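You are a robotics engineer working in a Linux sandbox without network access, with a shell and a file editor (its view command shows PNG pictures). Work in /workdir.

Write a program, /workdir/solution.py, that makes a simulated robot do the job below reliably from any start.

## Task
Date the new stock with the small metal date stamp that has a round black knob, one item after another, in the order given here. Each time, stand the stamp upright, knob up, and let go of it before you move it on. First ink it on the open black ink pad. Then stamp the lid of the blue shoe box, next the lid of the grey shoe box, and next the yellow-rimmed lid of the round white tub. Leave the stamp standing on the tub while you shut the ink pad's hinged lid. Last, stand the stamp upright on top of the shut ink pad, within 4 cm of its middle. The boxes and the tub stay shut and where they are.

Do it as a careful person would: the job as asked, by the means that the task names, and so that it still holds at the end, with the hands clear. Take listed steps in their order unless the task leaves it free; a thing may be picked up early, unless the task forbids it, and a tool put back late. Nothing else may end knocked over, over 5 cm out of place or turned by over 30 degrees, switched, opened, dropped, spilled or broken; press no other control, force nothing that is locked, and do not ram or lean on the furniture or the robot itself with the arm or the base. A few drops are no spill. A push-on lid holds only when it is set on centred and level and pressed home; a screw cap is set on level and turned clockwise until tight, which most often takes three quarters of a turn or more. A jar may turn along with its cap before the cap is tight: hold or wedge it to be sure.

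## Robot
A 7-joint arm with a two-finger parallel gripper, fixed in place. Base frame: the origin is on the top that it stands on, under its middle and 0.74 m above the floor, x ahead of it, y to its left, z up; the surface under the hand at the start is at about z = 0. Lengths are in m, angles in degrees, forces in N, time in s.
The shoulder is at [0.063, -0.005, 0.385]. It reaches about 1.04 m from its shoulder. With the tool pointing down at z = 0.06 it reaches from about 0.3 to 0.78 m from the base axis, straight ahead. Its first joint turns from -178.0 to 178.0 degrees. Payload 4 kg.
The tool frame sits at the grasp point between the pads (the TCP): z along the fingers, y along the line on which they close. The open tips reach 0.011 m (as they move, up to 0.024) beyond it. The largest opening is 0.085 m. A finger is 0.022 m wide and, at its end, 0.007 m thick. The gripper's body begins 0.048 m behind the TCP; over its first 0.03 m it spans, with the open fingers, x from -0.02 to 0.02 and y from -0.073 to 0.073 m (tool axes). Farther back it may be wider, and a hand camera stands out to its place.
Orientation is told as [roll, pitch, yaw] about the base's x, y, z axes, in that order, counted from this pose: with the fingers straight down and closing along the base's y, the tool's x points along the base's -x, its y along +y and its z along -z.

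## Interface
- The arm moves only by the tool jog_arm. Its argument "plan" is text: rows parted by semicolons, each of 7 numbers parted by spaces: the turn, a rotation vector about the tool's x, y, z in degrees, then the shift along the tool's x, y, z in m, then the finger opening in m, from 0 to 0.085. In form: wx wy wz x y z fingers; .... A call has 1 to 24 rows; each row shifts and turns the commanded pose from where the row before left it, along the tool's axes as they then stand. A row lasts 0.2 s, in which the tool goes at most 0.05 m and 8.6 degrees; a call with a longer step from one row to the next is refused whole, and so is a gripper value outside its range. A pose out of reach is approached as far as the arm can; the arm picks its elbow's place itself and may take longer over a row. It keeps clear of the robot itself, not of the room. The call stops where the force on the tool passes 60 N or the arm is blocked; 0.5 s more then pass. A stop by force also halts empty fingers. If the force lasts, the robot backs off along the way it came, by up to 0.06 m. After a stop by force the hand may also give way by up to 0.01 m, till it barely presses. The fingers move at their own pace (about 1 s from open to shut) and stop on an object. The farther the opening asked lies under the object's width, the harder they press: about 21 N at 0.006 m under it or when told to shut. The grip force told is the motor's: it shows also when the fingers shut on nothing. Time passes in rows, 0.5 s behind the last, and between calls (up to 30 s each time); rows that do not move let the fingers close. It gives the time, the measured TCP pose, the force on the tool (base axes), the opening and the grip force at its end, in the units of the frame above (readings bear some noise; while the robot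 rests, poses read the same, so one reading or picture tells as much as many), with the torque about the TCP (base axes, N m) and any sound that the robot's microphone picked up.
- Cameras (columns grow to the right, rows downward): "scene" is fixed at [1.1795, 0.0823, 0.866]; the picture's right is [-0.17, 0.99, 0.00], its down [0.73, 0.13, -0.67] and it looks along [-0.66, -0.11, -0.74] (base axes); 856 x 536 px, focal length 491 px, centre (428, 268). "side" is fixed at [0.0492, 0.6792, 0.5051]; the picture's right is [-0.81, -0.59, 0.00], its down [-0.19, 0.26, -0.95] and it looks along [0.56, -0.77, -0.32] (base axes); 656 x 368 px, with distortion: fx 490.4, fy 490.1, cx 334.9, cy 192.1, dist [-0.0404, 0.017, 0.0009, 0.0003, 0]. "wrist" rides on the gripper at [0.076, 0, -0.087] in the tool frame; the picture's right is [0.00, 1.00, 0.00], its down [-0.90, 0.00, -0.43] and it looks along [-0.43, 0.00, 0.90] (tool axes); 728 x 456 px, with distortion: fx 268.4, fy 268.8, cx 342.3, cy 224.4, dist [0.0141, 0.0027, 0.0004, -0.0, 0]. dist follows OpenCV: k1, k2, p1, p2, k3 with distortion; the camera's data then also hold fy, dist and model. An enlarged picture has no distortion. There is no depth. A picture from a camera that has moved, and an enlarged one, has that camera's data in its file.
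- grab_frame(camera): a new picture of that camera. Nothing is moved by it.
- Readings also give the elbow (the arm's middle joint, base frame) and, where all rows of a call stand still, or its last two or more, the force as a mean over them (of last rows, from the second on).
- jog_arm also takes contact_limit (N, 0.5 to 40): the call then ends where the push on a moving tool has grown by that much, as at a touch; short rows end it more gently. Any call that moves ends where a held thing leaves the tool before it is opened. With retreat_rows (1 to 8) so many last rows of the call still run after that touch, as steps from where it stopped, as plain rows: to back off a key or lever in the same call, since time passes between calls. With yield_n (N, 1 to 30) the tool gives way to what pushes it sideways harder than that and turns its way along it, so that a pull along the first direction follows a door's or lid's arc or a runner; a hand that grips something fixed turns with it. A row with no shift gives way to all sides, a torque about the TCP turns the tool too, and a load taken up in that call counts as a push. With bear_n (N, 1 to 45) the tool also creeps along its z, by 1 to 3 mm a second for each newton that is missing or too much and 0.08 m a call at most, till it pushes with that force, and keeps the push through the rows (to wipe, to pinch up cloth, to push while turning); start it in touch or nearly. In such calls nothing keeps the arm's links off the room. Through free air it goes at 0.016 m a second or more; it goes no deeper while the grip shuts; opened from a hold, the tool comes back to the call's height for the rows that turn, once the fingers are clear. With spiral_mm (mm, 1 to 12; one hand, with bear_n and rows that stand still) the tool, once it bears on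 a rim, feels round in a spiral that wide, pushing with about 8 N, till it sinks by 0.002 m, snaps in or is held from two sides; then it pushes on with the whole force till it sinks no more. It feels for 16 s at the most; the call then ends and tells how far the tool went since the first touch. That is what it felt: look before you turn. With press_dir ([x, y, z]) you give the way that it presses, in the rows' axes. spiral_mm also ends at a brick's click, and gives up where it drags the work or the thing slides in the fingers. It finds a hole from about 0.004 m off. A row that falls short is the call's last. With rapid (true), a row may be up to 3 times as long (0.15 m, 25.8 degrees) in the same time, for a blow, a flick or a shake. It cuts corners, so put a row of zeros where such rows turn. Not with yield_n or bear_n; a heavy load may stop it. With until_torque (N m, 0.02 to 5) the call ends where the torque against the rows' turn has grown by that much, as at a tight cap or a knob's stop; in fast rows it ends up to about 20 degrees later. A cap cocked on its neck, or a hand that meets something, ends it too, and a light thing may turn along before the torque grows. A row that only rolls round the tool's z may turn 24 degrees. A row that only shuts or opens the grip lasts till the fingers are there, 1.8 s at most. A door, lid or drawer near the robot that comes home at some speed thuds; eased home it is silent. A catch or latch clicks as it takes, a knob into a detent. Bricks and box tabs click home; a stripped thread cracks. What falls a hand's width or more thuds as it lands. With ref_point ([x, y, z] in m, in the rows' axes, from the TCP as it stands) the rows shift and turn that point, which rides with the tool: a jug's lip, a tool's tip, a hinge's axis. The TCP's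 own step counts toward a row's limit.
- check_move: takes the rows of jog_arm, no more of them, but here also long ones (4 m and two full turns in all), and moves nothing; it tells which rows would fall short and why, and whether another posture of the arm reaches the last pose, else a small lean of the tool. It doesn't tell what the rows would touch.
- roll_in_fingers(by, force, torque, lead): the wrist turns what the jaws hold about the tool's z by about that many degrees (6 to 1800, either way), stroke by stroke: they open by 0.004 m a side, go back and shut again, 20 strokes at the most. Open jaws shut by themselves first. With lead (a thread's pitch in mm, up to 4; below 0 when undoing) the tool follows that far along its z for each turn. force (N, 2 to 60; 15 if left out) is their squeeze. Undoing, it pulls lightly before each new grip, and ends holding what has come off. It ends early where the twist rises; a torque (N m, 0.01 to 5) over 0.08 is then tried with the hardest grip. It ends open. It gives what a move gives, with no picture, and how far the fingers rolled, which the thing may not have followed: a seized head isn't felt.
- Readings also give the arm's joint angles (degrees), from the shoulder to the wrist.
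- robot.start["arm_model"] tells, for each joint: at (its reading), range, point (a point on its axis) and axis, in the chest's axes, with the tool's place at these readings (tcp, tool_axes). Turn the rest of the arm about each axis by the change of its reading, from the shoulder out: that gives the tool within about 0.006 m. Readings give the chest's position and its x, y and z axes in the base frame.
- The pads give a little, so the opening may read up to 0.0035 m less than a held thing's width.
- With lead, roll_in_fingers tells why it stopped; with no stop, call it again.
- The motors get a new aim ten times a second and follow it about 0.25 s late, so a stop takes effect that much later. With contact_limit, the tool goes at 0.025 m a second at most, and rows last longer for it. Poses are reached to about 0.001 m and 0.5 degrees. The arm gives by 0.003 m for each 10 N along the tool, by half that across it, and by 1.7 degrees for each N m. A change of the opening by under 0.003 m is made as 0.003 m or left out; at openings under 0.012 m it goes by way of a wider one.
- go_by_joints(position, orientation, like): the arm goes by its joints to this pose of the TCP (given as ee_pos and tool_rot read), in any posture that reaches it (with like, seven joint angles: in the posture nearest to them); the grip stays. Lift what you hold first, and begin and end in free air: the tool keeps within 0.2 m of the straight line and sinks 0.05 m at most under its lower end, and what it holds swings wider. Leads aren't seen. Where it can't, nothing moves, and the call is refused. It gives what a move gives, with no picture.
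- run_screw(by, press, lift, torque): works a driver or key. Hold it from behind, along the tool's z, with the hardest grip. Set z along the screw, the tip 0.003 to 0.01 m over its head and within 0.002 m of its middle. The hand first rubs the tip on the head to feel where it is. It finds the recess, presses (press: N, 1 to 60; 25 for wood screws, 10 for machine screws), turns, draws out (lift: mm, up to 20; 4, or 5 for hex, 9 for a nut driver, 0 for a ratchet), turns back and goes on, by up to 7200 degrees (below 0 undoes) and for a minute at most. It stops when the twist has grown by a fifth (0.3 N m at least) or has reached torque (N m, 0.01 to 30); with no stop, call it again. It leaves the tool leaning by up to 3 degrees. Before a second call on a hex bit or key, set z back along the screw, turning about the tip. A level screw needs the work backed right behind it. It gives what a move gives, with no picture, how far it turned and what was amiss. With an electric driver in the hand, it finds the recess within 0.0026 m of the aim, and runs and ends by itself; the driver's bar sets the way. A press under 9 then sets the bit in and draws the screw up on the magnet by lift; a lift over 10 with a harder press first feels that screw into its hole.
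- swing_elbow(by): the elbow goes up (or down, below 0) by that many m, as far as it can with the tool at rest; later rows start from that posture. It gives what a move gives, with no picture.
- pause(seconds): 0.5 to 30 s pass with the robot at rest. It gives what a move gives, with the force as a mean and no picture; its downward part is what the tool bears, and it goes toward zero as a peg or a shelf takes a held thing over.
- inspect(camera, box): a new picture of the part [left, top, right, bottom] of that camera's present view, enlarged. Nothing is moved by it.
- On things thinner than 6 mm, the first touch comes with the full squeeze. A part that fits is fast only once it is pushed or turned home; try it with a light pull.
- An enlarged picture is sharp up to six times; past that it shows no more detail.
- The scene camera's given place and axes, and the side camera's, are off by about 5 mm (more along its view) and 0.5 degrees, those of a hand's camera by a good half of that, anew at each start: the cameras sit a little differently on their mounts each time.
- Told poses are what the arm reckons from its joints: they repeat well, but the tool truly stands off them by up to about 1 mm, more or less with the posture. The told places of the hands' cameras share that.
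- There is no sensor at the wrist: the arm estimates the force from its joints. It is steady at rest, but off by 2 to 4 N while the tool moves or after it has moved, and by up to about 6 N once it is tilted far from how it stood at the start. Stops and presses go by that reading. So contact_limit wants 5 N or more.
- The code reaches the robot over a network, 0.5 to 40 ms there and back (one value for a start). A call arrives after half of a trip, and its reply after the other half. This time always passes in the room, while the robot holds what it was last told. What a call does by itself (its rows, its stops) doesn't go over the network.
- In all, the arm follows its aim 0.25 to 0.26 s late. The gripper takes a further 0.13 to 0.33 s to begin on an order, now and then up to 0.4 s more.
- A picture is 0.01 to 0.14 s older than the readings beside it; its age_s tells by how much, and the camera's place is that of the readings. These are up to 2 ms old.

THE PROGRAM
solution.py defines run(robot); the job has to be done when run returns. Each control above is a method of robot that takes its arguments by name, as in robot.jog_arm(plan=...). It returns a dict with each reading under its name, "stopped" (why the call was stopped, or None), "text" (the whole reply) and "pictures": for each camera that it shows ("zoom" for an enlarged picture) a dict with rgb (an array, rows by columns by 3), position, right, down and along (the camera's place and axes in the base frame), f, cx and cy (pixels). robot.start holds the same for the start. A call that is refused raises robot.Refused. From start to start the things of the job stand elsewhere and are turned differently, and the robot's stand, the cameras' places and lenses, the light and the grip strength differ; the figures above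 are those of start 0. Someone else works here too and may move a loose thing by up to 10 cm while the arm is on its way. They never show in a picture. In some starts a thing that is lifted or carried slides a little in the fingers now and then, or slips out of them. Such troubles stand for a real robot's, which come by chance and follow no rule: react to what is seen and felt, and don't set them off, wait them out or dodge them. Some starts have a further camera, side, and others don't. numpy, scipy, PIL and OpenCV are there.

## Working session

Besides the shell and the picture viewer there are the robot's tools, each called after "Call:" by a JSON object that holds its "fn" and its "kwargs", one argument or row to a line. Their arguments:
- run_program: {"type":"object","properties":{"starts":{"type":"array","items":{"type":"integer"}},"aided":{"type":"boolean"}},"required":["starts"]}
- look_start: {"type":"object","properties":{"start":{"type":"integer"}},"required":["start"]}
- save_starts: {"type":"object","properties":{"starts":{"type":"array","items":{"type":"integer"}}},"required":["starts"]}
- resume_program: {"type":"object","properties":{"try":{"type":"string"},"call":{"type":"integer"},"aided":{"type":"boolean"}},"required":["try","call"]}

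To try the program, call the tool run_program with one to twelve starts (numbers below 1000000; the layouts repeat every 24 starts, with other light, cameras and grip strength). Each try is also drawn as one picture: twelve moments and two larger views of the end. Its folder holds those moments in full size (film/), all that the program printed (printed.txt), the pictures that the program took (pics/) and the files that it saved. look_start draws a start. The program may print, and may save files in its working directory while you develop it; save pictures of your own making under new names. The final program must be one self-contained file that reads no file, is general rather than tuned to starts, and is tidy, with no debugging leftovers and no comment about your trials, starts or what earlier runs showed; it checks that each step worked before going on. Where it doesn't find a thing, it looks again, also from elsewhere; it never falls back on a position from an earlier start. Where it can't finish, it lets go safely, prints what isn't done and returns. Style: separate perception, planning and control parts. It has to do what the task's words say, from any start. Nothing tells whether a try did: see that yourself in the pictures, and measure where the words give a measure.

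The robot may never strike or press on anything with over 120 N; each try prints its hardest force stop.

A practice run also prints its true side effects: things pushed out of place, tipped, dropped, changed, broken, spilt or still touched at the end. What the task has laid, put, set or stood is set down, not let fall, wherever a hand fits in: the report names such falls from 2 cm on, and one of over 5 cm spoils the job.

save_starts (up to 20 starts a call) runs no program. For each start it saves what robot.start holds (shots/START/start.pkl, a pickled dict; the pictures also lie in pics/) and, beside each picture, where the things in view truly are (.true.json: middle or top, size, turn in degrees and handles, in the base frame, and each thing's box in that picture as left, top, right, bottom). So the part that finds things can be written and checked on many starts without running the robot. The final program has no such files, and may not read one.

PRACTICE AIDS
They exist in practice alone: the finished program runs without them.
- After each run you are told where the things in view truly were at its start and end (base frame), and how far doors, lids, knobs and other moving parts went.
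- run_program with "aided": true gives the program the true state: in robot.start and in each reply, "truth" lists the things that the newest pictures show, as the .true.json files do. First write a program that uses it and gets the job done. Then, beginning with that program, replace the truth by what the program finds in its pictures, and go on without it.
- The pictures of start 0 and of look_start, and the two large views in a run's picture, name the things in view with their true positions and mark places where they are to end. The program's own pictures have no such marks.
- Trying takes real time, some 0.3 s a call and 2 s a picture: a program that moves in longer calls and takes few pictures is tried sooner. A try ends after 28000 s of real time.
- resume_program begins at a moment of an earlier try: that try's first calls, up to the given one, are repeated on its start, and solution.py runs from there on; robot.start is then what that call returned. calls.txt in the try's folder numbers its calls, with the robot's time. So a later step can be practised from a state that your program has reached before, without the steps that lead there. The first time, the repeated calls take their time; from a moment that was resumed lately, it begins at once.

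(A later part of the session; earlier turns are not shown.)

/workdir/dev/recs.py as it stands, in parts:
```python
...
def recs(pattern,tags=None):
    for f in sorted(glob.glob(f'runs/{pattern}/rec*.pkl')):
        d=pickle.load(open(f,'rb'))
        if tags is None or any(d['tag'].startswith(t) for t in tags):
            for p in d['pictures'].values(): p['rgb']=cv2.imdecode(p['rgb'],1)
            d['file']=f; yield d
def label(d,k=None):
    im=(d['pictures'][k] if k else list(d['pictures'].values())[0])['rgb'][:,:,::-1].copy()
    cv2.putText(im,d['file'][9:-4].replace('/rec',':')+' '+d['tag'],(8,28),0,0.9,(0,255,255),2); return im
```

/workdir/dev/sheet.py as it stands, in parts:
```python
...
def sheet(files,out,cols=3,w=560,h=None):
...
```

```bash
cd /workdir; cat src/2a_engine.py
```

```text
# ======================================================================================
# Perception
# ======================================================================================


class Mesh:
    """A convex part: its face planes, and short pieces of its edges."""

    def __init__(self, vertices, spacing):
        hull = ConvexHull(vertices)
        self.planes = np.unique(hull.equations.round(6), axis=0)
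        pieces = []
        for face, (simplex, neighbours) in enumerate(zip(hull.simplices, hull.neighbors)):
            for opposite, other in enumerate(neighbours):
                normals = hull.equations[[face, other], :3]
                if other > face and normals[0] @ normals[1] < 0.9999:
                    start, end = vertices[np.delete(simplex, opposite)]
                    count = int(np.ceil(np.linalg.norm(end - start) / spacing))
                    step = (end - start) / count
                    pieces += [(start + (i + 0.5) * step, step, *normals) for i in range(count)]
        self.points, self.steps, *self.normals = np.array(pieces).transpose(1, 0, 2)
        self.sharp = (self.normals[0] * self.normals[1]).sum(axis=1) < 0.5

    def edges_seen_from(self, eye):
        first, second = (((eye - self.points) * normal).sum(axis=1) > 0
                         for normal in self.normals)
        seen = (first != second) | (first & self.sharp)
        return self.points[seen], self.steps[seen]

    def hides(self, eye, points):
        """Which of the points the part hides from the eye."""
        height = self.planes[:, :3] @ eye + self.planes[:, 3] + 0.0003
        slope = (points - eye) @ self.planes[:, :3].T
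        crossing = -height / np.where(np.abs(slope) < 1e-12, 1e-12, slope)
        entry = np.where(slope < 0, crossing, 0.0).max(axis=1)
        return entry < np.where(slope >= 0, crossing, 1.0).min(axis=1).clip(max=1.0)


def block_mesh(low, high, spacing):
    return Mesh(corners(low, high), spacing)


def round_mesh(profile, spacing, sides=24):
    """A part turned about z, from its (radius, height) profile."""
    turns = turned("z", np.arange(sides) * 360.0 / sides)
    return Mesh(np.vstack([turns @ [radius, 0.0, height] for radius, height in profile]), spacing)


STAMP_MESHES = [
    block_mesh(*STAMP_BODY, 0.003),
    round_mesh([(0.0078, 0.036), (0.0068, 0.052)], 0.004, 16),
    round_mesh([(0.0068, 0.051), (0.0138, 0.066), (0.0150, 0.074), (0.0095, 0.0795),
                (0.001, STAMP_HEIGHT)], 0.004)]
TRAY_MESH = block_mesh((-PAD_HALF[0], -PAD_HALF[1], 0.0), (*PAD_HALF, PAD_TRAY_TOP), 0.005)
LID_MESH = block_mesh((-PAD_HALF[0], -2 * PAD_HALF[1], 0.0),
                      (PAD_HALF[0], 0.0, LID_THICKNESS), 0.005)
BOX_MESHES = [block_mesh((-BOX_HALF[0], -BOX_HALF[1], 0.084), (*BOX_HALF, BOX_TOP), 0.015),
              block_mesh((-0.156, -0.096, 0.0), (0.156, 0.096, 0.090), 0.015)]
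TUB_MESHES = [round_mesh([(TUB_RADIUS, 0.102), (TUB_RADIUS, TUB_TOP)], 0.008, 36),
              round_mesh([(0.048, 0.0), (0.055, 0.105)], 0.010, 36)]


def meshes_of(thing):
    """The thing's convex parts, each with the frame that it is given in."""
    if isinstance(thing, Pad):
        return [(TRAY_MESH, thing), (LID_MESH, thing.lid())]
    meshes = {Stamp: STAMP_MESHES, Box: BOX_MESHES, Tub: TUB_MESHES}[type(thing)]
    return [(mesh, thing) for mesh in meshes]


def hidden_by(parts, eye, points):
    hidden = np.zeros(len(points), bool)
    for mesh, frame in parts:
        hidden |= mesh.hides(frame.local(eye), frame.local(points))
    return hidden


class View:
    """A picture without distortion, its camera, and where the robot blocks the sight."""

    def __init__(self, picture, robot_parts=(), others=(), table_level=None, shift=0.0):
        self.position = picture["position"] + shift
        self.axes = np.column_stack([picture["right"], picture["down"], picture["along"]])
        self.focal = np.array([picture["f"], picture.get("fy", picture["f"])])
        self.centre = np.array([picture["cx"], picture["cy"]]) - 0.5
        self.rgb = np.ascontiguousarray(picture["rgb"], np.uint8)
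        if np.any(picture.get("dist", 0)):
            matrix = np.vstack([np.column_stack([np.diag(self.focal), self.centre]), UP])
            self.rgb = cv2.undistort(self.rgb, matrix, np.array(picture["dist"], float))
        self.size = np.array(self.rgb.shape[1::-1])
        self.table_level = table_level
        self.free = np.zeros(self.rgb.shape[:2], np.uint8)
        self.free[3:-3, 3:-3] = 1
        for part in robot_parts:
            if self.depth(part).min() > 0.005:
                hull = cv2.convexHull(self.project(part).round().astype(np.int32))
                cv2.fillConvexPoly(self.free, hull, 0)
        self.edge_maps = {}

    def depth(self, points):
        return (points - self.position) @ self.axes[:, 2]

    def project(self, points):
        local = (points - self.position) @ self.axes
        return self.centre + self.focal * local[..., :2] / np.maximum(local[..., 2:], 1e-3)

    def pixels_per_metre(self, point):
        return self.focal[0] / max(self.depth(point), 0.02)

    def shows(self, points):
        return lookup(self.free, self.project(points)) > 0

    def edges(self, blur):
        """Edge strength (0 to 1) and doubled direction, as one complex number per pixel."""
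        blur = 2.0 ** (round(2 * np.log2(max(blur, 0.7))) / 2)
        if blur not in self.edge_maps:
            smooth = cv2.GaussianBlur(np.log(self.rgb + np.float32(20.0)), (0, 0), blur)
            dx, dy = (cv2.Sobel(smooth, cv2.CV_32F, *order) * (blur / 8)
                      for order in ((1, 0), (0, 1)))
            xx, yy, xy = (cv2.transform(product, np.ones((1, 3)) / 3)
                          for product in (dx * dx, dy * dy, dx * dy))
            strength = np.sqrt(xx + yy) + 1e-6
            self.edge_maps[blur] = ((xx - yy + 2j * xy) / (strength * (strength + 0.025))
                                    * self.free).astype(np.complex64)
        return self.edge_maps[blur]


def lookup(image, pixels):
    """The image's values at the nearest pixels; its border stands for all that is outside."""
    columns = np.clip(pixels[..., 0] + 0.5, 0, image.shape[1] - 1).astype(np.intp)
    rows = np.clip(pixels[..., 1] + 0.5, 0, image.shape[0] - 1).astype(np.intp)
    return image[rows, columns]


class Outline:
    """The edges that a thing would show in a view, as short weighted pieces."""

    def __init__(self, view, parts, others=()):
        self.view = view
        eye, pieces = view.position, []
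        for index, (mesh, frame) in enumerate(parts):
            points, steps = mesh.edges_seen_from(frame.local(eye))
            points, steps = frame.point(points), steps @ frame.axes.T
            seen = ~hidden_by(parts[:index] + parts[index + 1:], eye, points)
            pieces.append((points[seen], steps[seen], np.full(seen.sum(), index)))
        self.points, steps, self.part = (np.concatenate(column) for column in zip(*pieces))
        self.pixels = view.project(self.points)
        along = view.project(self.points + steps / 2) - view.project(self.points - steps / 2)
        self.scale = view.pixels_per_metre(self.points.mean(axis=0))
        self.normals = unit(along) @ [[0.0, 1.0], [-1.0, 0.0]]
        self.lengths = np.linalg.norm(along, axis=1) / self.scale
        self.in_sight = ~hidden_by(others, eye, self.points)
        self.facing = (self.normals @ [1.0, -1j]) ** 2

    def match(self, pixels, blur):
        """How well the picture's edges at these pixels run along the pieces (-1 to 1)."""
        return (lookup(self.view.edges(blur * self.scale), pixels) * self.facing).real

    def share_seen(self):
        return self.lengths @ (self.in_sight & self.view.shows(self.points)) / self.lengths.sum()

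    def scores(self, shifts, blur):
        """The mean match, for each of several small shifts of the thing."""
        middle = self.points.mean(axis=0)
        moves = self.view.project(middle + shifts) - self.view.project(middle)
        pixels = self.pixels + moves[:, None]
        weights = self.lengths * self.in_sight
        seen = lookup(self.view.free, pixels) @ weights
        return self.match(pixels, blur) @ weights / (0.75 * seen + 0.25 * self.lengths.sum())

    def pull(self, reach, blur):
        """For each piece: the gradient of its offset across the edge with its position,
        the offset to the edges nearby (m), and the weight that this finding deserves."""
        offsets = np.linspace(-2.5, 2.5, 21)[:, None] * reach
        match = self.match(self.pixels + (offsets * self.scale)[..., None] * self.normals, blur)
        votes = np.maximum(match, 0.0) ** 4 * np.exp(-0.5 * (offsets / reach) ** 2)
        total = votes.sum(axis=0) + 1e-9
        gradient = np.stack([((self.view.project(self.points + 1e-4 * axis) - self.pixels)
                              * self.normals).sum(axis=1) for axis in np.eye(3)], axis=1)
        weight = self.lengths * self.in_sight * total / (total + 0.2)
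        return gradient / (1e-4 * self.scale), (votes * offsets).sum(axis=0) / total, weight


def refined(thing, views, give, others=(), reach=0.003, blur=0.0007, parts_of=meshes_of):
    """Fit a thing's outline to the pictures' edges. `give` tells how far it may plausibly be
    off: along x, y and z (m), about them (degrees), and in a pad's lid angle."""
    give = np.r_[give[:3], np.radians(give[3:]), np.zeros(7 - len(give))]
    moved = np.zeros(7)
    for stage_reach in np.r_[np.geomspace(reach, blur, 7), [blur] * 3]:
        parts = parts_of(thing)
        matrix, vector = np.eye(7), -moved
        for view in views:
            outline = Outline(view, parts, others)
            gradient, offset, weight = outline.pull(stage_reach, max(blur, stage_reach / 2))
            swing = np.zeros(len(offset))
            if isinstance(thing, Pad):
                arms = outline.points - thing.lid().origin
                swing = np.cross(gradient, arms) @ thing.axes[:, 0] * (outline.part == 1)
            rows = np.column_stack([gradient, np.cross(outline.points - thing.origin, gradient),
                                    swing]) * give
            weight = weight / (0.02 * stage_reach ** 2)
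            matrix = matrix + (rows.T * weight) @ rows
            vector = vector + 1.5 * (rows.T * weight) @ offset
        step = np.linalg.solve(matrix, vector)
        moved, step = moved + step, step * give
        thing = replace(thing, origin=thing.origin + step[:3],
                        axes=Rotation.from_rotvec(step[3:6]).as_matrix() @ thing.axes)
        if isinstance(thing, Pad):
            thing = replace(thing, lid_angle=thing.lid_angle + np.degrees(step[6]))
    return thing


def level_shifts(radius, step):
    line = np.arange(-int(radius / step), int(radius / step) + 1) * step
    shifts = np.array(list(itertools.product(line, line, [0.0])))
    return shifts[np.linalg.norm(shifts, axis=1) <= radius]


def best_fits(guesses, view, radius, grain, give, others=(), keep=3):
    """Slide each guess about within a radius, refine the best; (score, thing), best first."""
    shifts, placed = level_shifts(radius, 1.5 * grain), []
    for guess in guesses:
        scores = Outline(view, meshes_of(guess), others).scores(shifts, grain)
        placed.append((scores.max(), replace(guess, origin=guess.origin + shifts[scores.argmax()])))
    fits = [refined(thing, [view], give, others, 1.5 * grain, grain / 2)
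            for _, thing in ranked(placed)[:keep]]
    return ranked([(fit_score(thing, [view], grain / 2, others), thing) for thing in fits])


def fit_score(thing, views, blur, others=()):
    return float(np.mean([Outline(view, meshes_of(thing), others).scores(np.zeros((1, 3)), blur)
                          for view in views]))


def ranked(scored):
    return sorted(scored, key=lambda pair: -pair[0])
```

```bash
cd /workdir; cat src/3_planning.py; cat src/4_control.py
```

```text
# ======================================================================================
# Planning
# ======================================================================================

WIDE_OPEN = 0.085
RELEASE_OPENING = 0.060
KNOB_OPENING = 2 * KNOB_RADIUS
LOOK_DISTANCE = 0.10
CARRY_GAP = 0.025
LID_PUSH_RADIUS = 0.055
HEADINGS = np.arange(-150.0, 151.0, 10.0)
LEANS = np.arange(-30.0, 81.0, 5.0)


def sampled(waypoints, stride=0.03, swing=8.0):
    """Poses along the straight legs between the waypoints, without the first waypoint."""
    poses = []
    for start, end in zip(waypoints, waypoints[1:]):
        change = end - start
        count = max(np.linalg.norm(change[:3]) / stride, np.linalg.norm(change[3:]) / swing, 1)
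        poses.extend(np.linspace(start, end, int(np.ceil(count)) + 1)[1:])
    return np.array(poses)


def skin_points(parts, spacing=0.02):
    """Points along the edges of convex parts."""
    points = []
    for part in parts:
        faces = ConvexHull(part).simplices
        for i, j in {tuple(sorted(pair)) for face in faces
                     for pair in itertools.combinations(face, 2)}:
            count = int(np.linalg.norm(part[i] - part[j]) / spacing) + 2
            points.append(np.linspace(part[i], part[j], count))
    points = np.vstack(points)
    cells = np.round(points / (0.6 * spacing)).astype(int)
    return np.vstack([*parts, points[np.unique(cells, axis=0, return_index=True)[1]]])


def clearance(poses, points, solids):
    """For each pose, how far points that ride on the tool stay from the table and solids."""
    placed = poses[:, None, :3] + points @ hand_axes(poses).transpose(0, 2, 1)
    gap = placed[..., 2].min(axis=1)
    for solid in solids:
        gap = np.minimum(gap, solid.distance(placed).min(axis=1))
    return gap


def crowding(gap, least, ample=0.035):
    """The cost of a clearance: none when it is ample, endless under the least allowed."""
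    return np.where(gap < least, np.inf, 4.0 * np.maximum(1.0 - gap / ample, 0.0) ** 2)


class Kinematics:
    """The arm with its elbow up, in the upright plane through shoulder and wrist."""

    def __init__(self, start):
        model = start["arm_model"]
        joints = np.array(model["point"])
        self.shoulder = start["chest position"] + np.array([*joints[0, :2], joints[1, 2]])
        self.upper_arm = np.linalg.norm(joints[3] - joints[1])
        self.forearm = np.linalg.norm(joints[5] - joints[3])
        self.hand = np.linalg.norm(model["tcp"] - joints[5])
        self.low, self.high = np.array(model["range"]).T

    def bearing(self, points):
        return direction_of(points[..., :3] - self.shoulder)

    def wrist(self, poses):
        return backed_off(poses, self.hand)[..., :3]

    def joints(self, poses):
        """The joint angles for each pose, and how far each angle is from its range's end."""
        reach = self.wrist(poses) - self.shoulder
        upper, fore = self.upper_arm, self.forearm
        cos_elbow = ((reach ** 2).sum(axis=-1) - upper ** 2 - fore ** 2) / (2 * upper * fore)
        elbow = np.arccos(np.clip(cos_elbow, -1.0, 1.0))
        pitch = (np.arctan2(np.linalg.norm(reach[:, :2], axis=-1), reach[:, 2])
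                 - np.arctan2(fore * np.sin(elbow), upper + fore * np.cos(elbow)))
        swing, pitch, elbow = direction_of(reach), np.degrees(pitch), np.degrees(elbow)
        forearm = turned("z", swing) @ turned("y", pitch + elbow)
        rest = forearm.transpose(0, 2, 1) @ hand_axes(poses) @ turned("z", 180.0)
        twist = -direction_of(rest[:, :, 2])
        bend = np.degrees(np.arccos(np.clip(rest[:, 2, 2], -1.0, 1.0)))
        roll = -np.degrees(np.arctan2(rest[:, 2, 1], -rest[:, 2, 0]))
        flipped = np.abs(twist) + np.abs(roll) > 200.0
        twist, roll = wrapped(twist + 180.0 * flipped), wrapped(roll + 180.0 * flipped)
        angles = np.stack([swing, pitch, 0 * swing, elbow, twist,
                           np.where(flipped, -bend, bend), roll], axis=-1)
        return angles, np.minimum(angles - self.low, self.high - angles)

    def strain(self, poses):
        """The cost of each pose: it grows near the joints' ends and is endless past them."""
        angles, room = self.joints(poses)
        least = np.array([5.0, 5.0, 0.0, 2.0, 10.0, 4.0, 10.0])
        ample = np.array([20.0, 20.0, 1.0, 10.0, 80.0, 20.0, 80.0])
        cost = 2.0 * (np.maximum(1.0 - room / ample, 0.0) ** 2).sum(axis=-1)
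        cost += 4.0 * np.maximum(1.0 - angles[:, 3] / 45.0, 0.0) ** 2
        return np.where((room < least).any(axis=-1) | (angles[:, 3] < 12.0), np.inf, cost)


@dataclass(frozen=True)
class Transfer:
    """The hand's poses where it takes the stamp and where it stands it."""
    pick: np.ndarray
    place: np.ndarray


class Planner:
    """Chooses hand poses and ways between them among the things, as last seen."""

    def __init__(self, kinematics, things):
        self.kinematics = kinematics
        self.things = things
        self.skins = {opening: skin_points(hand_parts(opening))
                      for opening in (0.0, KNOB_OPENING, RELEASE_OPENING, WIDE_OPEN)}

    def solids(self, *left_out):
        found = [Solid(np.zeros(3), np.eye(3), *ROBOT_STAND)]
        for name, thing in self.things.items():
            if name not in left_out:
                found += thing.solids()
        return found

    def exposure(self, poses):
        """The cost of taking the wrist out of the sector that the job's low things span."""
        spanned = self.kinematics.bearing(np.array([t.origin for t in self.things.values()]))
        bearing = self.kinematics.bearing(self.kinematics.wrist(poses))
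        return np.maximum(np.maximum(spanned.min() - bearing, bearing - spanned.max()), 0) / 4.0

    def cost(self, poses, opening, solids, least=0.008):
        cost = self.kinematics.strain(poses) + self.exposure(poses)
        usable = np.isfinite(cost)
        if usable.any():
            cost[usable] += crowding(clearance(poses[usable], self.skins[opening], solids), least)
        return cost

    def around(self, point, leans=LEANS):
        """Hand poses at a point, for every lean (rows) and heading (columns)."""
        lean, heading = np.meshgrid(leans, self.kinematics.bearing(point) + HEADINGS,
                                    indexing="ij")
        return np.dstack([np.broadcast_to(point, (*lean.shape, 3)), heading, lean])

    def station_cost(self, poses, least=0.008):
        """The cost of taking or leaving the stamp at each pose, with the way in and out."""
        flat, solids = poses.reshape(-1, 5), self.solids("stamp")
        cost = self.cost(flat, RELEASE_OPENING, solids, least)
        for others in (backed_off(flat, LOOK_DISTANCE / 2), backed_off(flat, LOOK_DISTANCE),
                       shifted(flat, 0.05 * UP)):
            usable = np.isfinite(cost)
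            cost[usable] += 0.2 * self.cost(others[usable], RELEASE_OPENING, solids, least)
        return cost.reshape(poses.shape[:-1])

    def transfers(self, target, spot):
        """Ways to take the stamp and stand it on a spot of the target, the best first."""
        stamp = self.things["stamp"]
        picks = self.around(stamp.knob)
        pick_cost = self.station_cost(picks)
        pick_cost += 0.5 * np.sin(np.radians(picks[..., 3] - direction_of(stamp.axes[:, 0]))) ** 2
        inward = unit((self.kinematics.shoulder - spot) * [1.0, 1.0, 0.0])
        options = []
        for share in (0.0, 0.5, 1.0):
            places = self.around(spot + share * target.leeway * inward + KNOB_HEIGHT * UP)
            place_cost = self.station_cost(places) + 3.0 * share
            turn = np.abs(HEADINGS[:, None] - HEADINGS) / 300.0
            total = (pick_cost[:, :, None] + place_cost[:, None, :] + turn
                     + np.abs(LEANS)[:, None, None] / 40.0)
            for index in np.argsort(total, axis=None)[:400]:
                row, first, second = np.unravel_index(index, total.shape)
                if np.isfinite(total[row, first, second]):
                    options.append((total[row, first, second],
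                                    Transfer(picks[row, first], places[row, second])))
        return spread_out(options, lambda option: np.r_[option.pick[3:], option.place[3]])

    def routes(self, start, goal, opening, load=None):
        """Clear ways from one pose to another, low ones first; `load` rides on the tool."""
        solids = self.solids() if load is None else self.solids("stamp")
        points = self.skins[opening] if load is None else np.vstack([self.skins[opening], load])
        at_ends = clearance(np.array([start, goal]), points, solids).min()
        least = min(at_ends - 0.002, CARRY_GAP)
        ways = [[start, goal]] if load is None else []
        for height in max(start[2], goal[2]) + np.arange(0.0, 0.25, 0.015):
            up, over = (np.r_[pose[:2], height, pose[3:]] for pose in (start, goal))
            ways += [[start, up, over, goal],
                     [start, up, np.r_[up[:3], over[3:]], over, goal],
                     [start, up, np.r_[over[:3], up[3:]], over, goal]]
        for way in ways:
            poses, aloft = sampled(way, 0.015), sampled(way[1:-1] if len(way) > 2 else way, 0.015)
            if (np.isfinite(self.kinematics.strain(poses[:-1])).all()
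                    and clearance(poses, points, solids).min() >= least
                    and (len(way) == 2 or clearance(aloft, points, solids).min() >= CARRY_GAP)):
                yield way

    def lid_sweeps(self):
        """Paths on which the shut fingertips push the pad's lid down, the best first."""
        pad = self.things["pad"]
        angles = np.linspace(pad.lid_angle + 22.0, 6.0, int(pad.lid_angle / 7.0) + 3)
        lids = [replace(pad, lid_angle=angle).lid() for angle in angles]
        touches = np.array([lid.point([0.0, -LID_PUSH_RADIUS, LID_THICKNESS]) for lid in lids])
        normals = np.array([lid.axes[:, 2] for lid in lids])
        tips = corners((-0.010, -0.007, 0.020), (0.010, 0.007, finger_reach(0.0)))
        behind_tips = self.skins[0.0][self.skins[0.0][:, 2] < -0.012]
        others = self.solids("pad")
        options = []
        for stance in self.around(pad.origin, np.arange(-10.0, 61.0, 10.0)).reshape(-1, 5):
            turned_tips = tips @ hand_axes(stance).T
            middle = turned_tips.mean(axis=0)
            depth = ((middle - turned_tips) @ normals.T).max(axis=0)
            path = np.tile(stance, (len(angles), 1))
            path[:, :3] = touches + depth[:, None] * normals - middle
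            path = np.vstack([shifted(path[0], 0.06 * UP), path])
            cost = self.cost(path[::3], 0.0, others).max()
            if not np.isfinite(cost):
                continue
            gap = min(clearance(pose[None], behind_tips,
                                replace(pad, lid_angle=min(angle, pad.lid_angle)).solids())[0]
                      for pose, angle in zip(path[1::3], angles[::3]))
            across = np.sin(np.radians(stance[3] - direction_of(pad.axes[:, 0])))
            hooked = max(hand_axes(stance)[:, 2] @ pad.axes[:, 1], 0.0)
            cost += crowding(gap, 0.004, 0.015) + abs(stance[4]) / 30.0 + 0.3 * across ** 2
            options.append((cost + 2.0 * hooked, path))
        return spread_out(options, lambda path: path[0, 3:])


def spread_out(options, angles_of, count=12):
    """The cheapest of (cost, option) pairs, leaving out those much like a cheaper one."""
    chosen = []
    for cost, option in sorted(options, key=lambda pair: pair[0]):
        if np.isfinite(cost) and len(chosen) < count and all(
                np.abs(angles_of(option) - angles_of(other)).max() > 14.0 for other in chosen):
            chosen.append(option)
    return chosen


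# ======================================================================================
# Control
# ======================================================================================

MAX_ROWS = 24
TOUCH_FORCE = 7.0


class Arm:
    """Moves the hand through poses and keeps track of the pose last commanded."""

    def __init__(self, robot, kinematics):
        self.robot = robot
        self.kinematics = kinematics
        self.reading = robot.start
        self.opening = WIDE_OPEN
        self.position, self.axes = self.measured()
        joints = self.reading["joint angles"]
        self.heading = joints[0] + joints[6]

    def measured(self):
        turn = Rotation.from_euler("xyz", self.reading["tool_rot"], degrees=True).as_matrix()
        return np.array(self.reading["ee_pos"]), turn @ np.diag([-1.0, 1.0, -1.0])

    @property
    def pose(self):
        heading = direction_of(self.axes[:, 1]) + 90.0
        lean = np.degrees(np.arctan2(self.axes[2, 0], -self.axes[2, 2]))
        return np.r_[self.position, self.heading + wrapped(heading - self.heading), lean]

    @property
    def holds_knob(self):
        return self.opening == 0.0 and abs(self.reading["opening"] - KNOB_OPENING) < 0.006

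    def plan_text(self, poses):
        rows, position, axes = [], self.position, self.axes
        for pose in poses:
            turn = Rotation.from_matrix(axes.T @ hand_axes(pose)).as_rotvec(degrees=True)
            rows.append([*turn, *(pose[:3] - position) @ axes, self.opening])
            position, axes = pose[:3], hand_axes(pose)
        return "; ".join(" ".join(f"{value:.5f}" for value in row) for row in rows)

    def reaches(self, way):
        """Whether the arm, from its present posture, can follow the waypoints."""
        for stride in (0.1, 0.2, 0.4, 1.0):
            poses = sampled([self.pose, *way], stride, 150.0 * stride)
            if len(poses) <= MAX_ROWS:
                break
        try:
            return "fall short" not in self.robot.check_move(plan=self.plan_text(poses))["text"]
        except self.robot.Refused:
            return False

    def follow(self, way, stride=0.035, **options):
        """Go through the waypoints; False where the hand was stopped or fell short."""
        poses = sampled([self.pose, *way], stride, 7.0)
        poses = np.vstack([poses, poses[-1]])
        for chunk in np.array_split(poses, -(-len(poses) // MAX_ROWS)):
            self.reading = self.robot.jog_arm(plan=self.plan_text(chunk), **options)
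            if not self.arrived(chunk[-1]):
                return False
        return True

    def arrived(self, pose):
        position, axes = self.measured()
        turn = Rotation.from_matrix(axes.T @ hand_axes(pose)).magnitude()
        stopped = self.reading["stopped"] or "stopped" in self.reading["text"]
        there = not stopped and np.linalg.norm(position - pose[:3]) < 0.005 and turn < 0.04
        self.position, self.axes = (pose[:3], hand_axes(pose)) if there else (position, axes)
        self.heading = pose[3] if there else self.pose[3]
        return there

    def touch(self, pose, force=TOUCH_FORCE):
        """Creep toward a pose; True where the hand met something on the way."""
        return not self.follow([pose], 0.004, contact_limit=force)

    def change_posture(self, pose):
        """Go to a pose in free air by the joints, to the posture with the elbow up."""
        turn = Rotation.from_matrix(hand_axes(pose) @ np.diag([-1.0, 1.0, -1.0]))
        try:
            self.reading = self.robot.go_by_joints(
                position=pose[:3].tolist(), orientation=turn.as_euler("xyz", True).tolist(),
                like=self.kinematics.joints(pose[None])[0][0].tolist())
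        except self.robot.Refused:
            return False
        return self.arrived(pose)

    def set_fingers(self, opening):
        self.opening = opening
        self.reading = self.robot.jog_arm(plan=f"0 0 0 0 0 0 {opening}")

    def rest(self, seconds=0.5):
        self.reading = self.robot.pause(seconds=seconds)
```

```bash
cd /workdir; cat dev/aided_job.py dev/recs.py dev/vis.py dev/sheet.py dev/base.py dev/t1.py
```

```text
import pickle, time
class Tap:
    def __init__(s,robot):
        s.robot=robot; s.start=robot.start; s.Refused=robot.Refused; s.n=0; s.known={}; s.last=robot.start; s.tag='start'; s.log=[]
        s.note(robot.start,'start')
    def note(s,r,name):
        if 'ee_pos' in r: s.last=r
        for t in r.get('truth',[]):
            key=t['name']
            if key=='box lid':
                old=[k for k in s.known if k.startswith('box') and np.linalg.norm(np.subtract(s.known[k]['centre'],t['centre']))<0.2]
                key=old[0] if old else 'box%d'%sum(k.startswith('box') for k in s.known)
            elif key not in('date stamp','ink pad','ink pad lid','lid'): continue
            if key in s.known and key!='date stamp' and key!='ink pad lid' and np.linalg.norm(np.subtract(s.known[key]['centre'],t['centre']))>0.003:
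                print('MOVED',s.last['clock'],key,s.known[key]['centre'],t['centre'],s.known[key].get('yaw'),t.get('yaw'))
            s.known[key]=t
        if r.get('pictures'):
            pics={k:dict(v,rgb=cv2.imencode('.png',v['rgb'])[1]) for k,v in r['pictures'].items()}
            pickle.dump(dict(tag=s.tag,pictures=pics,known=dict(s.known),reading={k:v for k,v in s.last.items() if k not in('pictures','truth')}),open('rec%03d.pkl'%s.n,'wb'))
    def __getattr__(s,name):
        f=getattr(s.robot,name)
        def call(**k):
            r=f(**k); s.n+=1; s.note(r,name)
            if name=='check_move':
                if 'short' in r['text']: print('   chk',r['text'][:170])
            elif 'ee_pos' in r:
                extra=[l for l in r['text'].split('\n') if l.split(':')[0] not in('clock','ee_pos','tool_rot','contact_force','ft_torque','opening','gripper_force','joint angles','elbow','chest position','chest axes','mean force',"joints allow a turn about the tool's z of")]
                print('  ',s.n,name[:3],r['clock'],r['ee_pos'],r['tool_rot'],r['opening'],np.round(r['joint angles']).astype(int).tolist(),r['stopped'] or '',str(extra)[:200] if extra else '')
            return r
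        return call
def from_truth(tap,things):
    k=tap.known
    def base(t): return np.array([*t['centre'][:2],0.]),turned('z',t['yaw'])
    t=k['date stamp']; things['stamp']=Stamp(np.array([*t['centre'][:2],t['foot_top_z'][0]]),turned('z',t['yaw']))
    things['pad']=Pad(*base(k['ink pad']),k['ink pad lid']['now'])
    things['tub']=Tub(*base(k['lid']))
    things['blue box']=Box(*base(k['box0'])); things['grey box']=Box(*base(k['box1']))
    c=tap.start['pictures']['scene']
    def blue(b):
        d=b.origin+0.12*UP+b.axes@[0,0.05,0]-c['position']; u=c['cx']+c['f']*(d@c['right'])/(d@c['along']); v=c['cy']+c['f']*(d@c['down'])/(d@c['along'])
        p=c['rgb'][int(v),int(u)].astype(float); return p[2]-p[0]
    if blue(things['blue box'])<blue(things['grey box']): things['blue box'],things['grey box']=things['grey box'],things['blue box']
def zoom(robot,cam,c,P,half):
    d=P-c['position']; z=d@c['along']; u=c['cx']+c['f']*(d@c['right'])/z; v=c['cy']+c['f']*(d@c['down'])/z; h=c['f']*half/z
    H,W=c['rgb'].shape[:2]
    box=[int(max(0,u-1.6*h)),int(max(0,v-h)),int(min(W,u+1.6*h)),int(min(H,v+h))]
    if box[2]-box[0]>10 and box[3]-box[1]>10: return robot.inspect(camera=cam,box=box)
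def run(robot):
    robot=Tap(robot); kin=Kinematics(robot.start); arm=Arm(robot,kin); things={}; from_truth(robot,things); pl=Planner(kin,things)
    def look(tag,P=None,half=0.06,scene=False):
        robot.tag=tag
        if scene: robot.grab_frame(camera='scene')
        else:
            pos,ax=arm.measured(); c=dict(robot.start['pictures']['wrist'],position=pos+ax@[0.076,0,-0.087],right=ax[:,1],down=ax@[-.9026,0,-.4306],along=ax@[-.4306,0,.9026])
            if P is None: robot.grab_frame(camera='wrist')
            else: zoom(robot,'wrist',c,P,half)
        from_truth(robot,things); t=robot.known['date stamp']; pos,ax=arm.measured()
        print(tag,'stamp',t['centre'],t['yaw'],t['tilt'],'in hand',np.round((t['centre']-pos)@ax*1000),'lid',things['pad'].lid_angle)
    def go(goal,opening,load=None,then=()):
        for way in itertools.islice(pl.routes(arm.pose,goal,opening,load),4):
            if arm.reaches([*way[1:],*then]): return way
    mid=np.mean([things[n].origin for n in('stamp','pad','tub')],axis=0); b=kin.bearing(mid)
    over=np.r_[(kin.shoulder+turned('z',b)@[0.42,0,0])[:2],0.38,b,20.]
    print('posture',arm.change_posture(over)); look('overview'); look('overview scene',scene=True)
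    def move(name):
        for attempt in range(3):
            target=things[name]; t0=time.time()
            spot=target.origin+target.top*UP
            opts=pl.transfers(target,spot); print('==',name,len(opts),'%.1fs'%(time.time()-t0))
            load=corners((-.028,-.028,0),(.028,.028,.036))
            for tr in opts:
                st=things['stamp']; ld=(st.point(corners((-.024,-.013,0),(.024,.013,.036)))-tr.pick[:3])@hand_axes(tr.pick)
                carry=next(pl.routes(tr.pick,shifted(tr.place,0.02*UP),KNOB_OPENING,ld),None)
                print('  option',np.round(tr.pick,3),np.round(tr.place,3),carry is not None)
                if carry is None: continue
                way=go(backed_off(tr.pick,LOOK_DISTANCE),RELEASE_OPENING,then=[*carry,tr.place])
                if way: break
            else: raise Unfinished(name)
            arm.opening=RELEASE_OPENING; arm.follow(way[1:])
            look('pre '+name,st.point([0,0,.04]))
            if np.linalg.norm(things['stamp'].origin-st.origin)>0.004: print('STAMP MOVED'); continue
            arm.follow([backed_off(tr.pick,0.045)]); look('near '+name,st.point([0,0,.04]))
            if np.linalg.norm(things['stamp'].origin-st.origin)>0.004: print('STAMP MOVED'); arm.follow([backed_off(tr.pick,0.1)]); continue
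            arm.follow([tr.pick],0.015); arm.set_fingers(0.0); look('held '+name,st.point([0,0,.04]))
            ok=arm.follow(carry[1:-1]); look('hover '+name)
            ok=ok and arm.follow(carry[-1:]); look('low '+name,arm.position-0.03*UP)
            if not ok or not arm.holds_knob:
                print('LOST'); arm.rest(1); look('lost'); look('lost scene',scene=True); raise Unfinished('lost')
            hit=arm.touch(shifted(tr.place,-0.012*UP)); print('touch',hit,np.round((arm.position-tr.place[:3])*1000,1))
            arm.set_fingers(RELEASE_OPENING); arm.follow([backed_off(arm.pose,LOOK_DISTANCE)],0.02)
            look('post '+name,spot+0.04*UP,0.07); print('placed off',np.round((things['stamp'].origin-spot)*1000))
            return
    for n in('pad','blue box','grey box','tub'): move(n)
    t0=time.time(); opts=pl.lid_sweeps(); print('== lid',len(opts),'%.1fs'%(time.time()-t0))
    for path in opts:
        print('  option',np.round(path[0],3))
        way=go(path[0],RELEASE_OPENING,then=path[1::3])
        if way: break
    else: raise Unfinished('lid')
    arm.follow(way[1:]); look('lid before'); arm.set_fingers(0.0); arm.follow(path[1:2],0.02); arm.follow(path[2:],0.005)
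    hit=arm.touch(shifted(arm.pose,-0.02*UP)); print('touch',hit,arm.position)
    arm.follow([shifted(arm.pose,0.1*UP)]); arm.set_fingers(RELEASE_OPENING); look('lid after'); look('lid after scene',scene=True)
    move('pad')
import glob,pickle,cv2,numpy as np
def load(f):
    d=pickle.load(open(f,'rb'))
    for p in d['pictures'].values(): p['rgb']=cv2.imdecode(p['rgb'],1)
    return d
def recs(pattern,tags=None):
    for f in sorted(glob.glob(f'runs/{pattern}/rec*.pkl')):
        d=pickle.load(open(f,'rb'))
        if tags is None or any(d['tag'].startswith(t) for t in tags):
            for p in d['pictures'].values(): p['rgb']=cv2.imdecode(p['rgb'],1)
            d['file']=f; yield d
def label(d,k=None):
    im=(d['pictures'][k] if k else list(d['pictures'].values())[0])['rgb'][:,:,::-1].copy()
    cv2.putText(im,d['file'][9:-4].replace('/rec',':')+' '+d['tag'],(8,28),0,0.9,(0,255,255),2); return im
def draw(view,thing,im=None,col=(0,255,0),parts=None):
    im=view.rgb[:,:,::-1].copy() if im is None else im
    o=Outline(view,parts or meshes_of(thing))
    for p,n,l in zip(o.pixels,o.normals,o.lengths):
        t=np.array([n[1],-n[0]])*l*o.scale*0.3
        cv2.line(im,tuple(((p-t)*16).astype(int)),tuple(((p+t)*16).astype(int)),col,1,cv2.LINE_AA,4)
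    return im
def crop(view,im,P,half):
    u=view.project(P); h=int(view.pixels_per_metre(P)*half)
    return cv2.getRectSubPix(im,(int(2*h),int(2*h)),tuple(map(float,u)))
def true_things(k):
    out={}
    def base(t): return np.array([*t['centre'][:2],0.]),turned('z',t['yaw'])
    t=k['date stamp']
    if t['tilt']<6: out['stamp']=Stamp(np.array([*t['centre'][:2],t['foot_top_z'][0]]),turned('z',t['yaw']))
    out['pad']=Pad(*base(k['ink pad']),k['ink pad lid']['now']); out['tub']=Tub(*base(k['lid']))
    out['box0']=Box(*base(k['box0'])); out['box1']=Box(*base(k['box1']))
    return out
import sys,cv2,numpy as np,os
def sheet(files,out,cols=3,w=560,h=None):
    ims=[]
    for f in files:
        im=cv2.imread(f) if isinstance(f,str) else f
        hh=h or int(w*0.63)
        s=min(w/im.shape[1],hh/im.shape[0]); im=cv2.resize(im,None,fx=s,fy=s,interpolation=cv2.INTER_AREA if s<1 else cv2.INTER_CUBIC)
        c=np.zeros((hh,w,3),np.uint8); c[:im.shape[0],:im.shape[1]]=im[:hh,:w]
        if isinstance(f,str): cv2.putText(c,os.path.basename(f)[:-4],(5,16),0,0.5,(0,255,255),1)
        ims.append(c)
    while len(ims)%cols: ims.append(np.zeros_like(ims[0]))
    cv2.imwrite(out,np.vstack([np.hstack(ims[i:i+cols]) for i in range(0,len(ims),cols)]))
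if __name__=='__main__':
    sheet(sys.argv[4:],sys.argv[1],int(sys.argv[2]),int(sys.argv[3]))
import numpy as np, cv2, pickle, time
from scipy.spatial.transform import Rotation as Rot
R0=np.diag([-1.,1,-1])
def rot_of(r): return Rot.from_euler('xyz',r['tool_rot'],degrees=True).as_matrix()@R0
def toolR(yaw,tilt=0.,flip=False):
    R=Rot.from_euler('ZY',[yaw,-tilt],degrees=True).as_matrix()@R0
    return R@np.diag([-1,-1,1]) if flip else R
def project(c,P):
    P=np.atleast_2d(P)-c['position']
    z=P@c['along']; x=P@c['right']/z; y=P@c['down']/z
    if 'dist' in c:
        k1,k2,p1,p2,k3=c['dist']; r2=x*x+y*y; s=1+k1*r2+k2*r2*r2+k3*r2**3
        x,y=x*s+2*p1*x*y+p2*(r2+2*x*x),y*s+p1*(r2+2*y*y)+2*p2*x*y
    return np.c_[c['cx']+c['f']*x,c['cy']+c.get('fy',c['f'])*y]
class Arm:
    def __init__(s,robot):
        s.robot=robot; s.r=robot.start; s.g=0.085
    @property
    def p(s): return np.array(s.r['ee_pos'])
    @property
    def R(s): return rot_of(s.r)
    def rows(s,p,R,g,step=0.045,p0=None,R0_=None):
        p0=s.p if p0 is None else p0; Ra=s.R if R0_ is None else R0_
        w=Rot.from_matrix(Ra.T@R).as_rotvec(degrees=True)
        n=int(max(1,np.ceil(np.linalg.norm(p-p0)/step),np.ceil(np.linalg.norm(w)/8)))
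        out=[];Rc=Ra
        for i in range(n):
            d=Rc.T@(p-p0)/n
            out.append([*(w/n),*d,g]); Rc=Rc@Rot.from_rotvec(w/n,degrees=True).as_matrix()
        return out
    def jog(s,rows,**k):
        for i in range(0,len(rows),24):
            s.r=s.robot.jog_arm(plan='; '.join(' '.join('%.5f'%v for v in r) for r in rows[i:i+24]),**k)
            if s.r['stopped']: break
        return s.r
    def go(s,p,R=None,g=None,step=0.045,**k):
        if g is not None: s.g=g
        R=s.R if R is None else R
        return s.jog(s.rows(np.array(p,float),R,s.g,step),**k)
    def grip(s,g):
        s.g=g; return s.jog([[0,0,0,0,0,0,g]])
def zoom(robot,cam,c,P,half):
    u=project(c,P)[0]; d=(np.array(P)-c['position'])@c['along']; h=c['f']*half/d
    H,W=c['rgb'].shape[:2]
    box=[int(max(0,u[0]-h)),int(max(0,u[1]-h)),int(min(W,u[0]+h)),int(min(H,u[1]+h))]
    return robot.inspect(camera=cam,box=box)
def thing(r,name):
    return [t for t in r['truth'] if t['name']==name]
import sys,json; sys.path.insert(0,'dev')
from recs import *; from sheet import sheet
for f in('src/1_basics.py','src/2a_engine.py','dev/vis.py'): exec(open(f).read())
def pic(f):
    c={k:np.array(v) if isinstance(v,list) else v for k,v in json.load(open(f+'.json')).items()}; c['rgb']=cv2.imread(f+'.png')[:,:,::-1]; return c
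T=true_things(load('runs/004_start0/rec000.pkl')['known'])
ims=[]
for f,n,h in(('002_start0/pics/001_zoom','stamp',.045),('002_start0/pics/003_zoom','stamp',.048),('002_start0/pics/008_zoom','stamp',.04),('002_start0/pics/002_zoom','pad',.075),('002_start0/pics/004_zoom','pad',.075),('002_start0/pics/030_zoom','pad',.08)):
    v=View(pic('runs/'+f)); sc,t=best_fits([T[n]],v,0.02,0.0015,(.01,.01,0,0,0,10,10))[0]
    print(f,sc,(t.origin-T[n].origin).round(4),direction_of(t.axes[:,0]),getattr(t,'lid_angle',0))
    ims.append(crop(v,draw(v,t),t.point([0,0.015*(n=='pad'),.04]),h))
sheet(ims,'dev/s.png',3,560,560)
```

```bash
cd /workdir; python dev/sheet.py dev/s.png 3 600 shots/0/pics/000_scene.png shots/0/pics/000_wrist.png shots/0/pics/000_side.png shots/5/pics/000_scene.png shots/5/pics/000_wrist.png shots/5/pics/000_side.png shots/12/pics/000_scene.png shots/12/pics/000_wrist.png shots/12/pics/000_side.png; cat shots/0/pics/000_scene.true.json | head -c 3000
```

```text
{"time_s": 0.0, "things": [{"name": "date stamp", "centre": [0.336, -0.033, 0.041], "size": [0.048, 0.03, 0.081], "yaw": 72.0, "tilt": 0, "foot_top_z": [0.0, 0.081], "box": [429, 219, 451, 250]}, {"name": "ink pad", "centre": [0.565, 0.048, 0.007], "size": [0.11, 0.072, 0.013], "yaw": -113.0, "tilt": 0, "foot_top_z": [0.0, 0.013], "box": [435, 301, 491, 348]}, {"name": "box lid", "centre": [0.82, -0.303, 0.102], "size": [0.319, 0.199, 0.036], "yaw": 180.0, "tilt": 0, "foot_top_z": [0.084, 0.12], "box": [139, 299, 328, 490]}, {"name": "box lid", "centre": [0.4, -0.303, 0.102], "size": [0.319, 0.199, 0.036], "yaw": 180.0, "tilt": 0, "foot_top_z": [0.084, 0.12], "box": [250, 170, 378, 283]}, {"name": "lid", "centre": [0.792, 0.167, 0.106], "size": [0.118, 0.118, 0.01], "yaw": 119.0, "tilt": 0, "foot_top_z":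 [0.102, 0.111], "box": [482, 376, 553, 443]}, {"name": "ink pad lid", "centre": [0.615, 0.027, 0.04], "moves": "turns", "axis": [0.38, 0.92, 0.0], "pivot": [0.599, 0.034, 0.008], "now": 110.1, "shut_open": [0.0, 180.0], "box": [421, 313, 475, 350]}]}
```

View /workdir/dev/s.png

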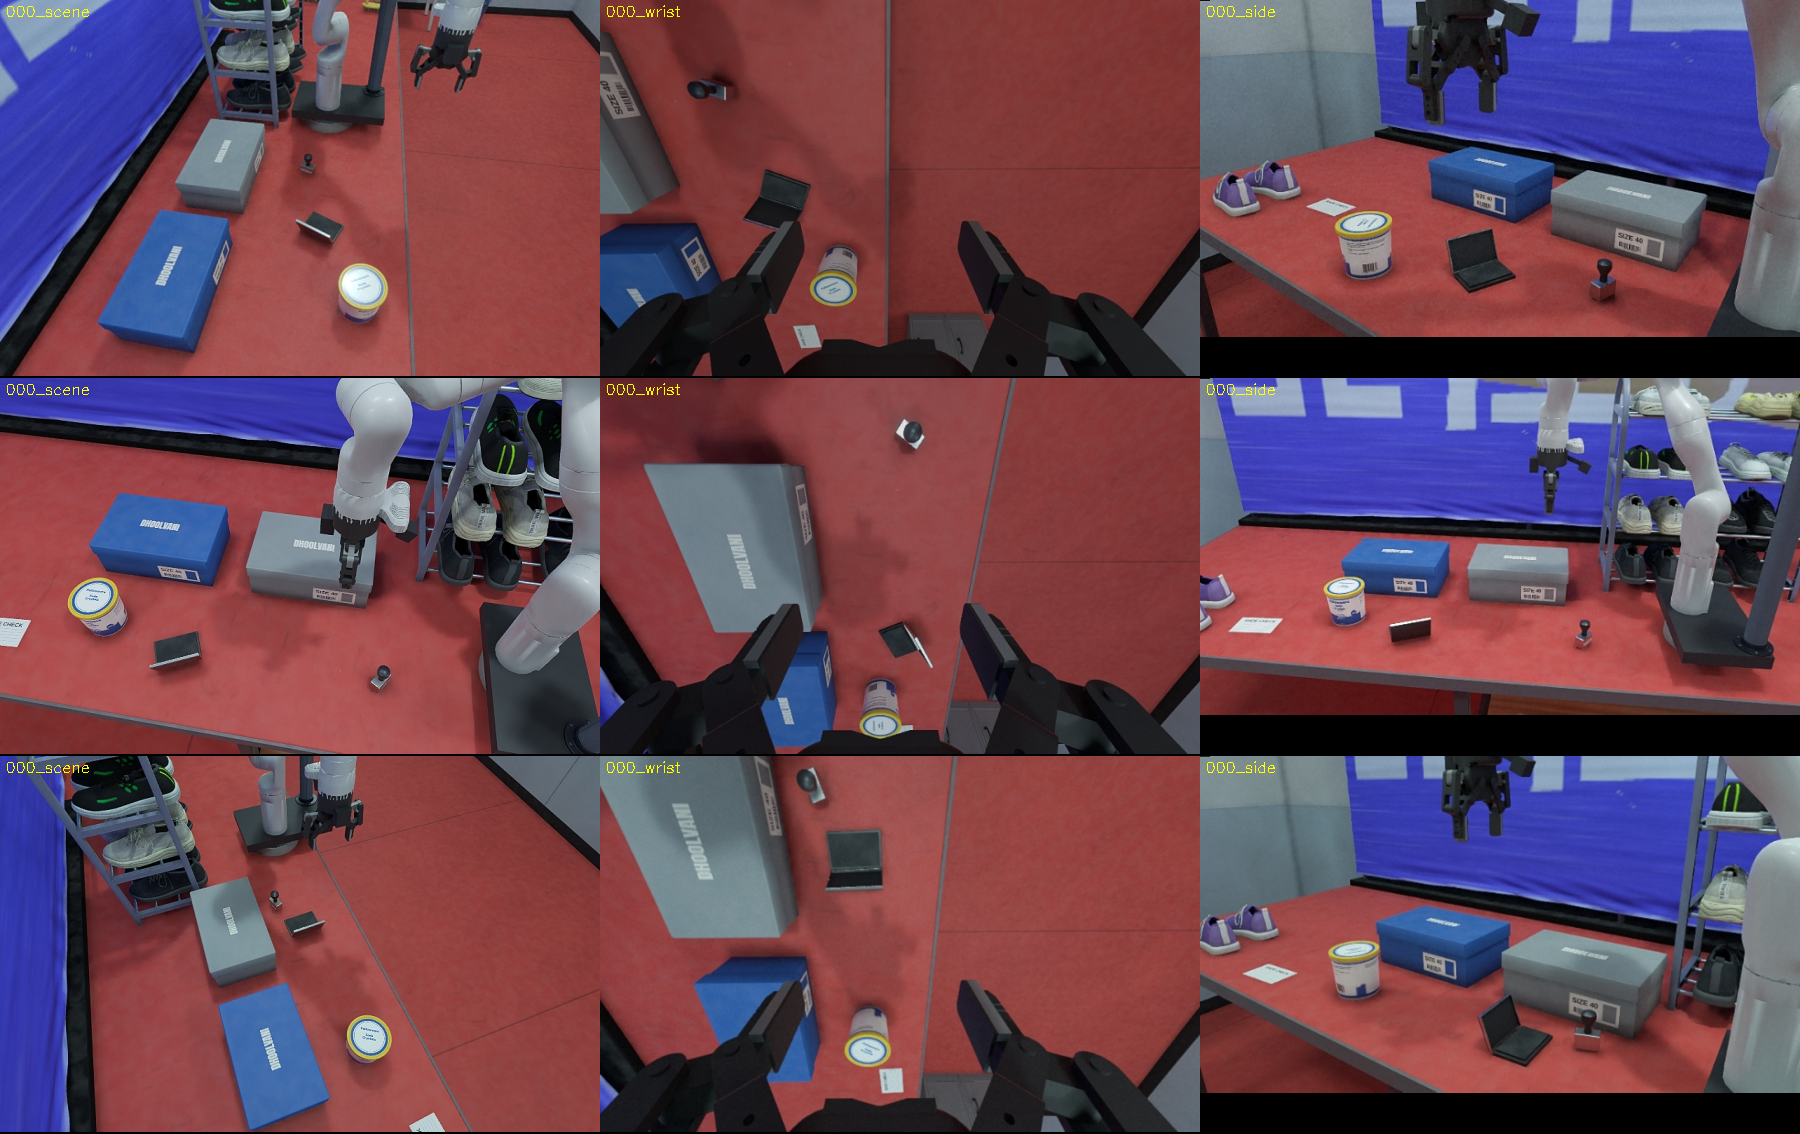

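```bash
cd /workdir; cat > dev/v1.py <<'E'
import sys; sys.path.insert(0,'dev')
from recs import *; from sheet import sheet
ims=[label(d) for d in recs('004_*',['overview','lost']) if d['tag']!='overview scene']
sheet(ims,'dev/s.png',3,600)
E
python dev/v1.py; grep -n "LOST\|lost\|left the tool" runs/004_*/printed.txt | cut -c1-260
```

```text
runs/004_start0/printed.txt:52:   44 jog 56.6 [0.5158, -0.3037, 0.2252] [0.1, 29.9, 114.2] 0.0 [-3, 35, 28, 109, 13, 17, -54] stopped in row 11: the held thing left the tool; the commanded pose is now the measured one ['heard: thud', 'stopped in row 11: the he
runs/004_start0/printed.txt:55:LOST
runs/004_start0/printed.txt:57:lost stamp [0.612, -0.253, 0.014] -178.0 88 in hand [-111. -109.  179.] lid 110.1
runs/004_start0/printed.txt:58:lost scene stamp [0.612, -0.253, 0.014] -178.0 88 in hand [-111. -109.  179.] lid 110.1
runs/004_start0/printed.txt:68:    print('LOST'); arm.rest(1); look('lost'); look('lost scene',scene=True); raise Unfinished('lost')
runs/004_start0/printed.txt:70:<run_path>.Unfinished: lost
runs/004_start16/printed.txt:72:   61 jog 75.1 [0.5975, -0.1466, 0.2161] [0.0, 59.8, 128.5] 0.0 [46, 59, 54, 122, -46, -16, -25] stopped in row 6: the held thing left the tool; the commanded pose is now the measured one ['stopped in row 6: the held thing left 
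runs/004_start16/printed.txt:75:LOST
runs/004_start16/printed.txt:77:lost stamp [0.571, -0.124, 0.129] 161.0 113 in hand [-92.   6.  14.] lid 110.1
runs/004_start16/printed.txt:78:lost scene stamp [0.571, -0.124, 0.129] 161.0 113 in hand [-92.   6.  14.] lid 110.1
runs/004_start16/printed.txt:88:    print('LOST'); arm.rest(1); look('lost'); look('lost scene',scene=True); raise Unfinished('lost')
runs/004_start16/printed.txt:90:<run_path>.Unfinished: lost
runs/004_start5/printed.txt:14:   12 jog 19.8 [0.4751, 0.0755, 0.1783] [-0.3, 19.9, -113.6] 0.0 [-19, 34, -21, 118, -17, 23, 84] stopped in row 9: the held thing left the tool; the commanded pose is now the measured one ['stopped in row 9: the held thing left 
runs/004_start5/printed.txt:17:LOST
runs/004_start5/printed.txt:19:lost stamp [0.481, 0.032, 0.014] -140.0 88 in hand [-91.  23. 142.] lid 110.1
runs/004_start5/printed.txt:20:lost scene stamp [0.481, 0.032, 0.014] -140.0 88 in hand [-91.  23. 142.] lid 110.1
runs/004_start5/printed.txt:30:    print('LOST'); arm.rest(1); look('lost'); look('lost scene',scene=True); raise Unfinished('lost')
runs/004_start5/printed.txt:32:<run_path>.Unfinished: lost
```

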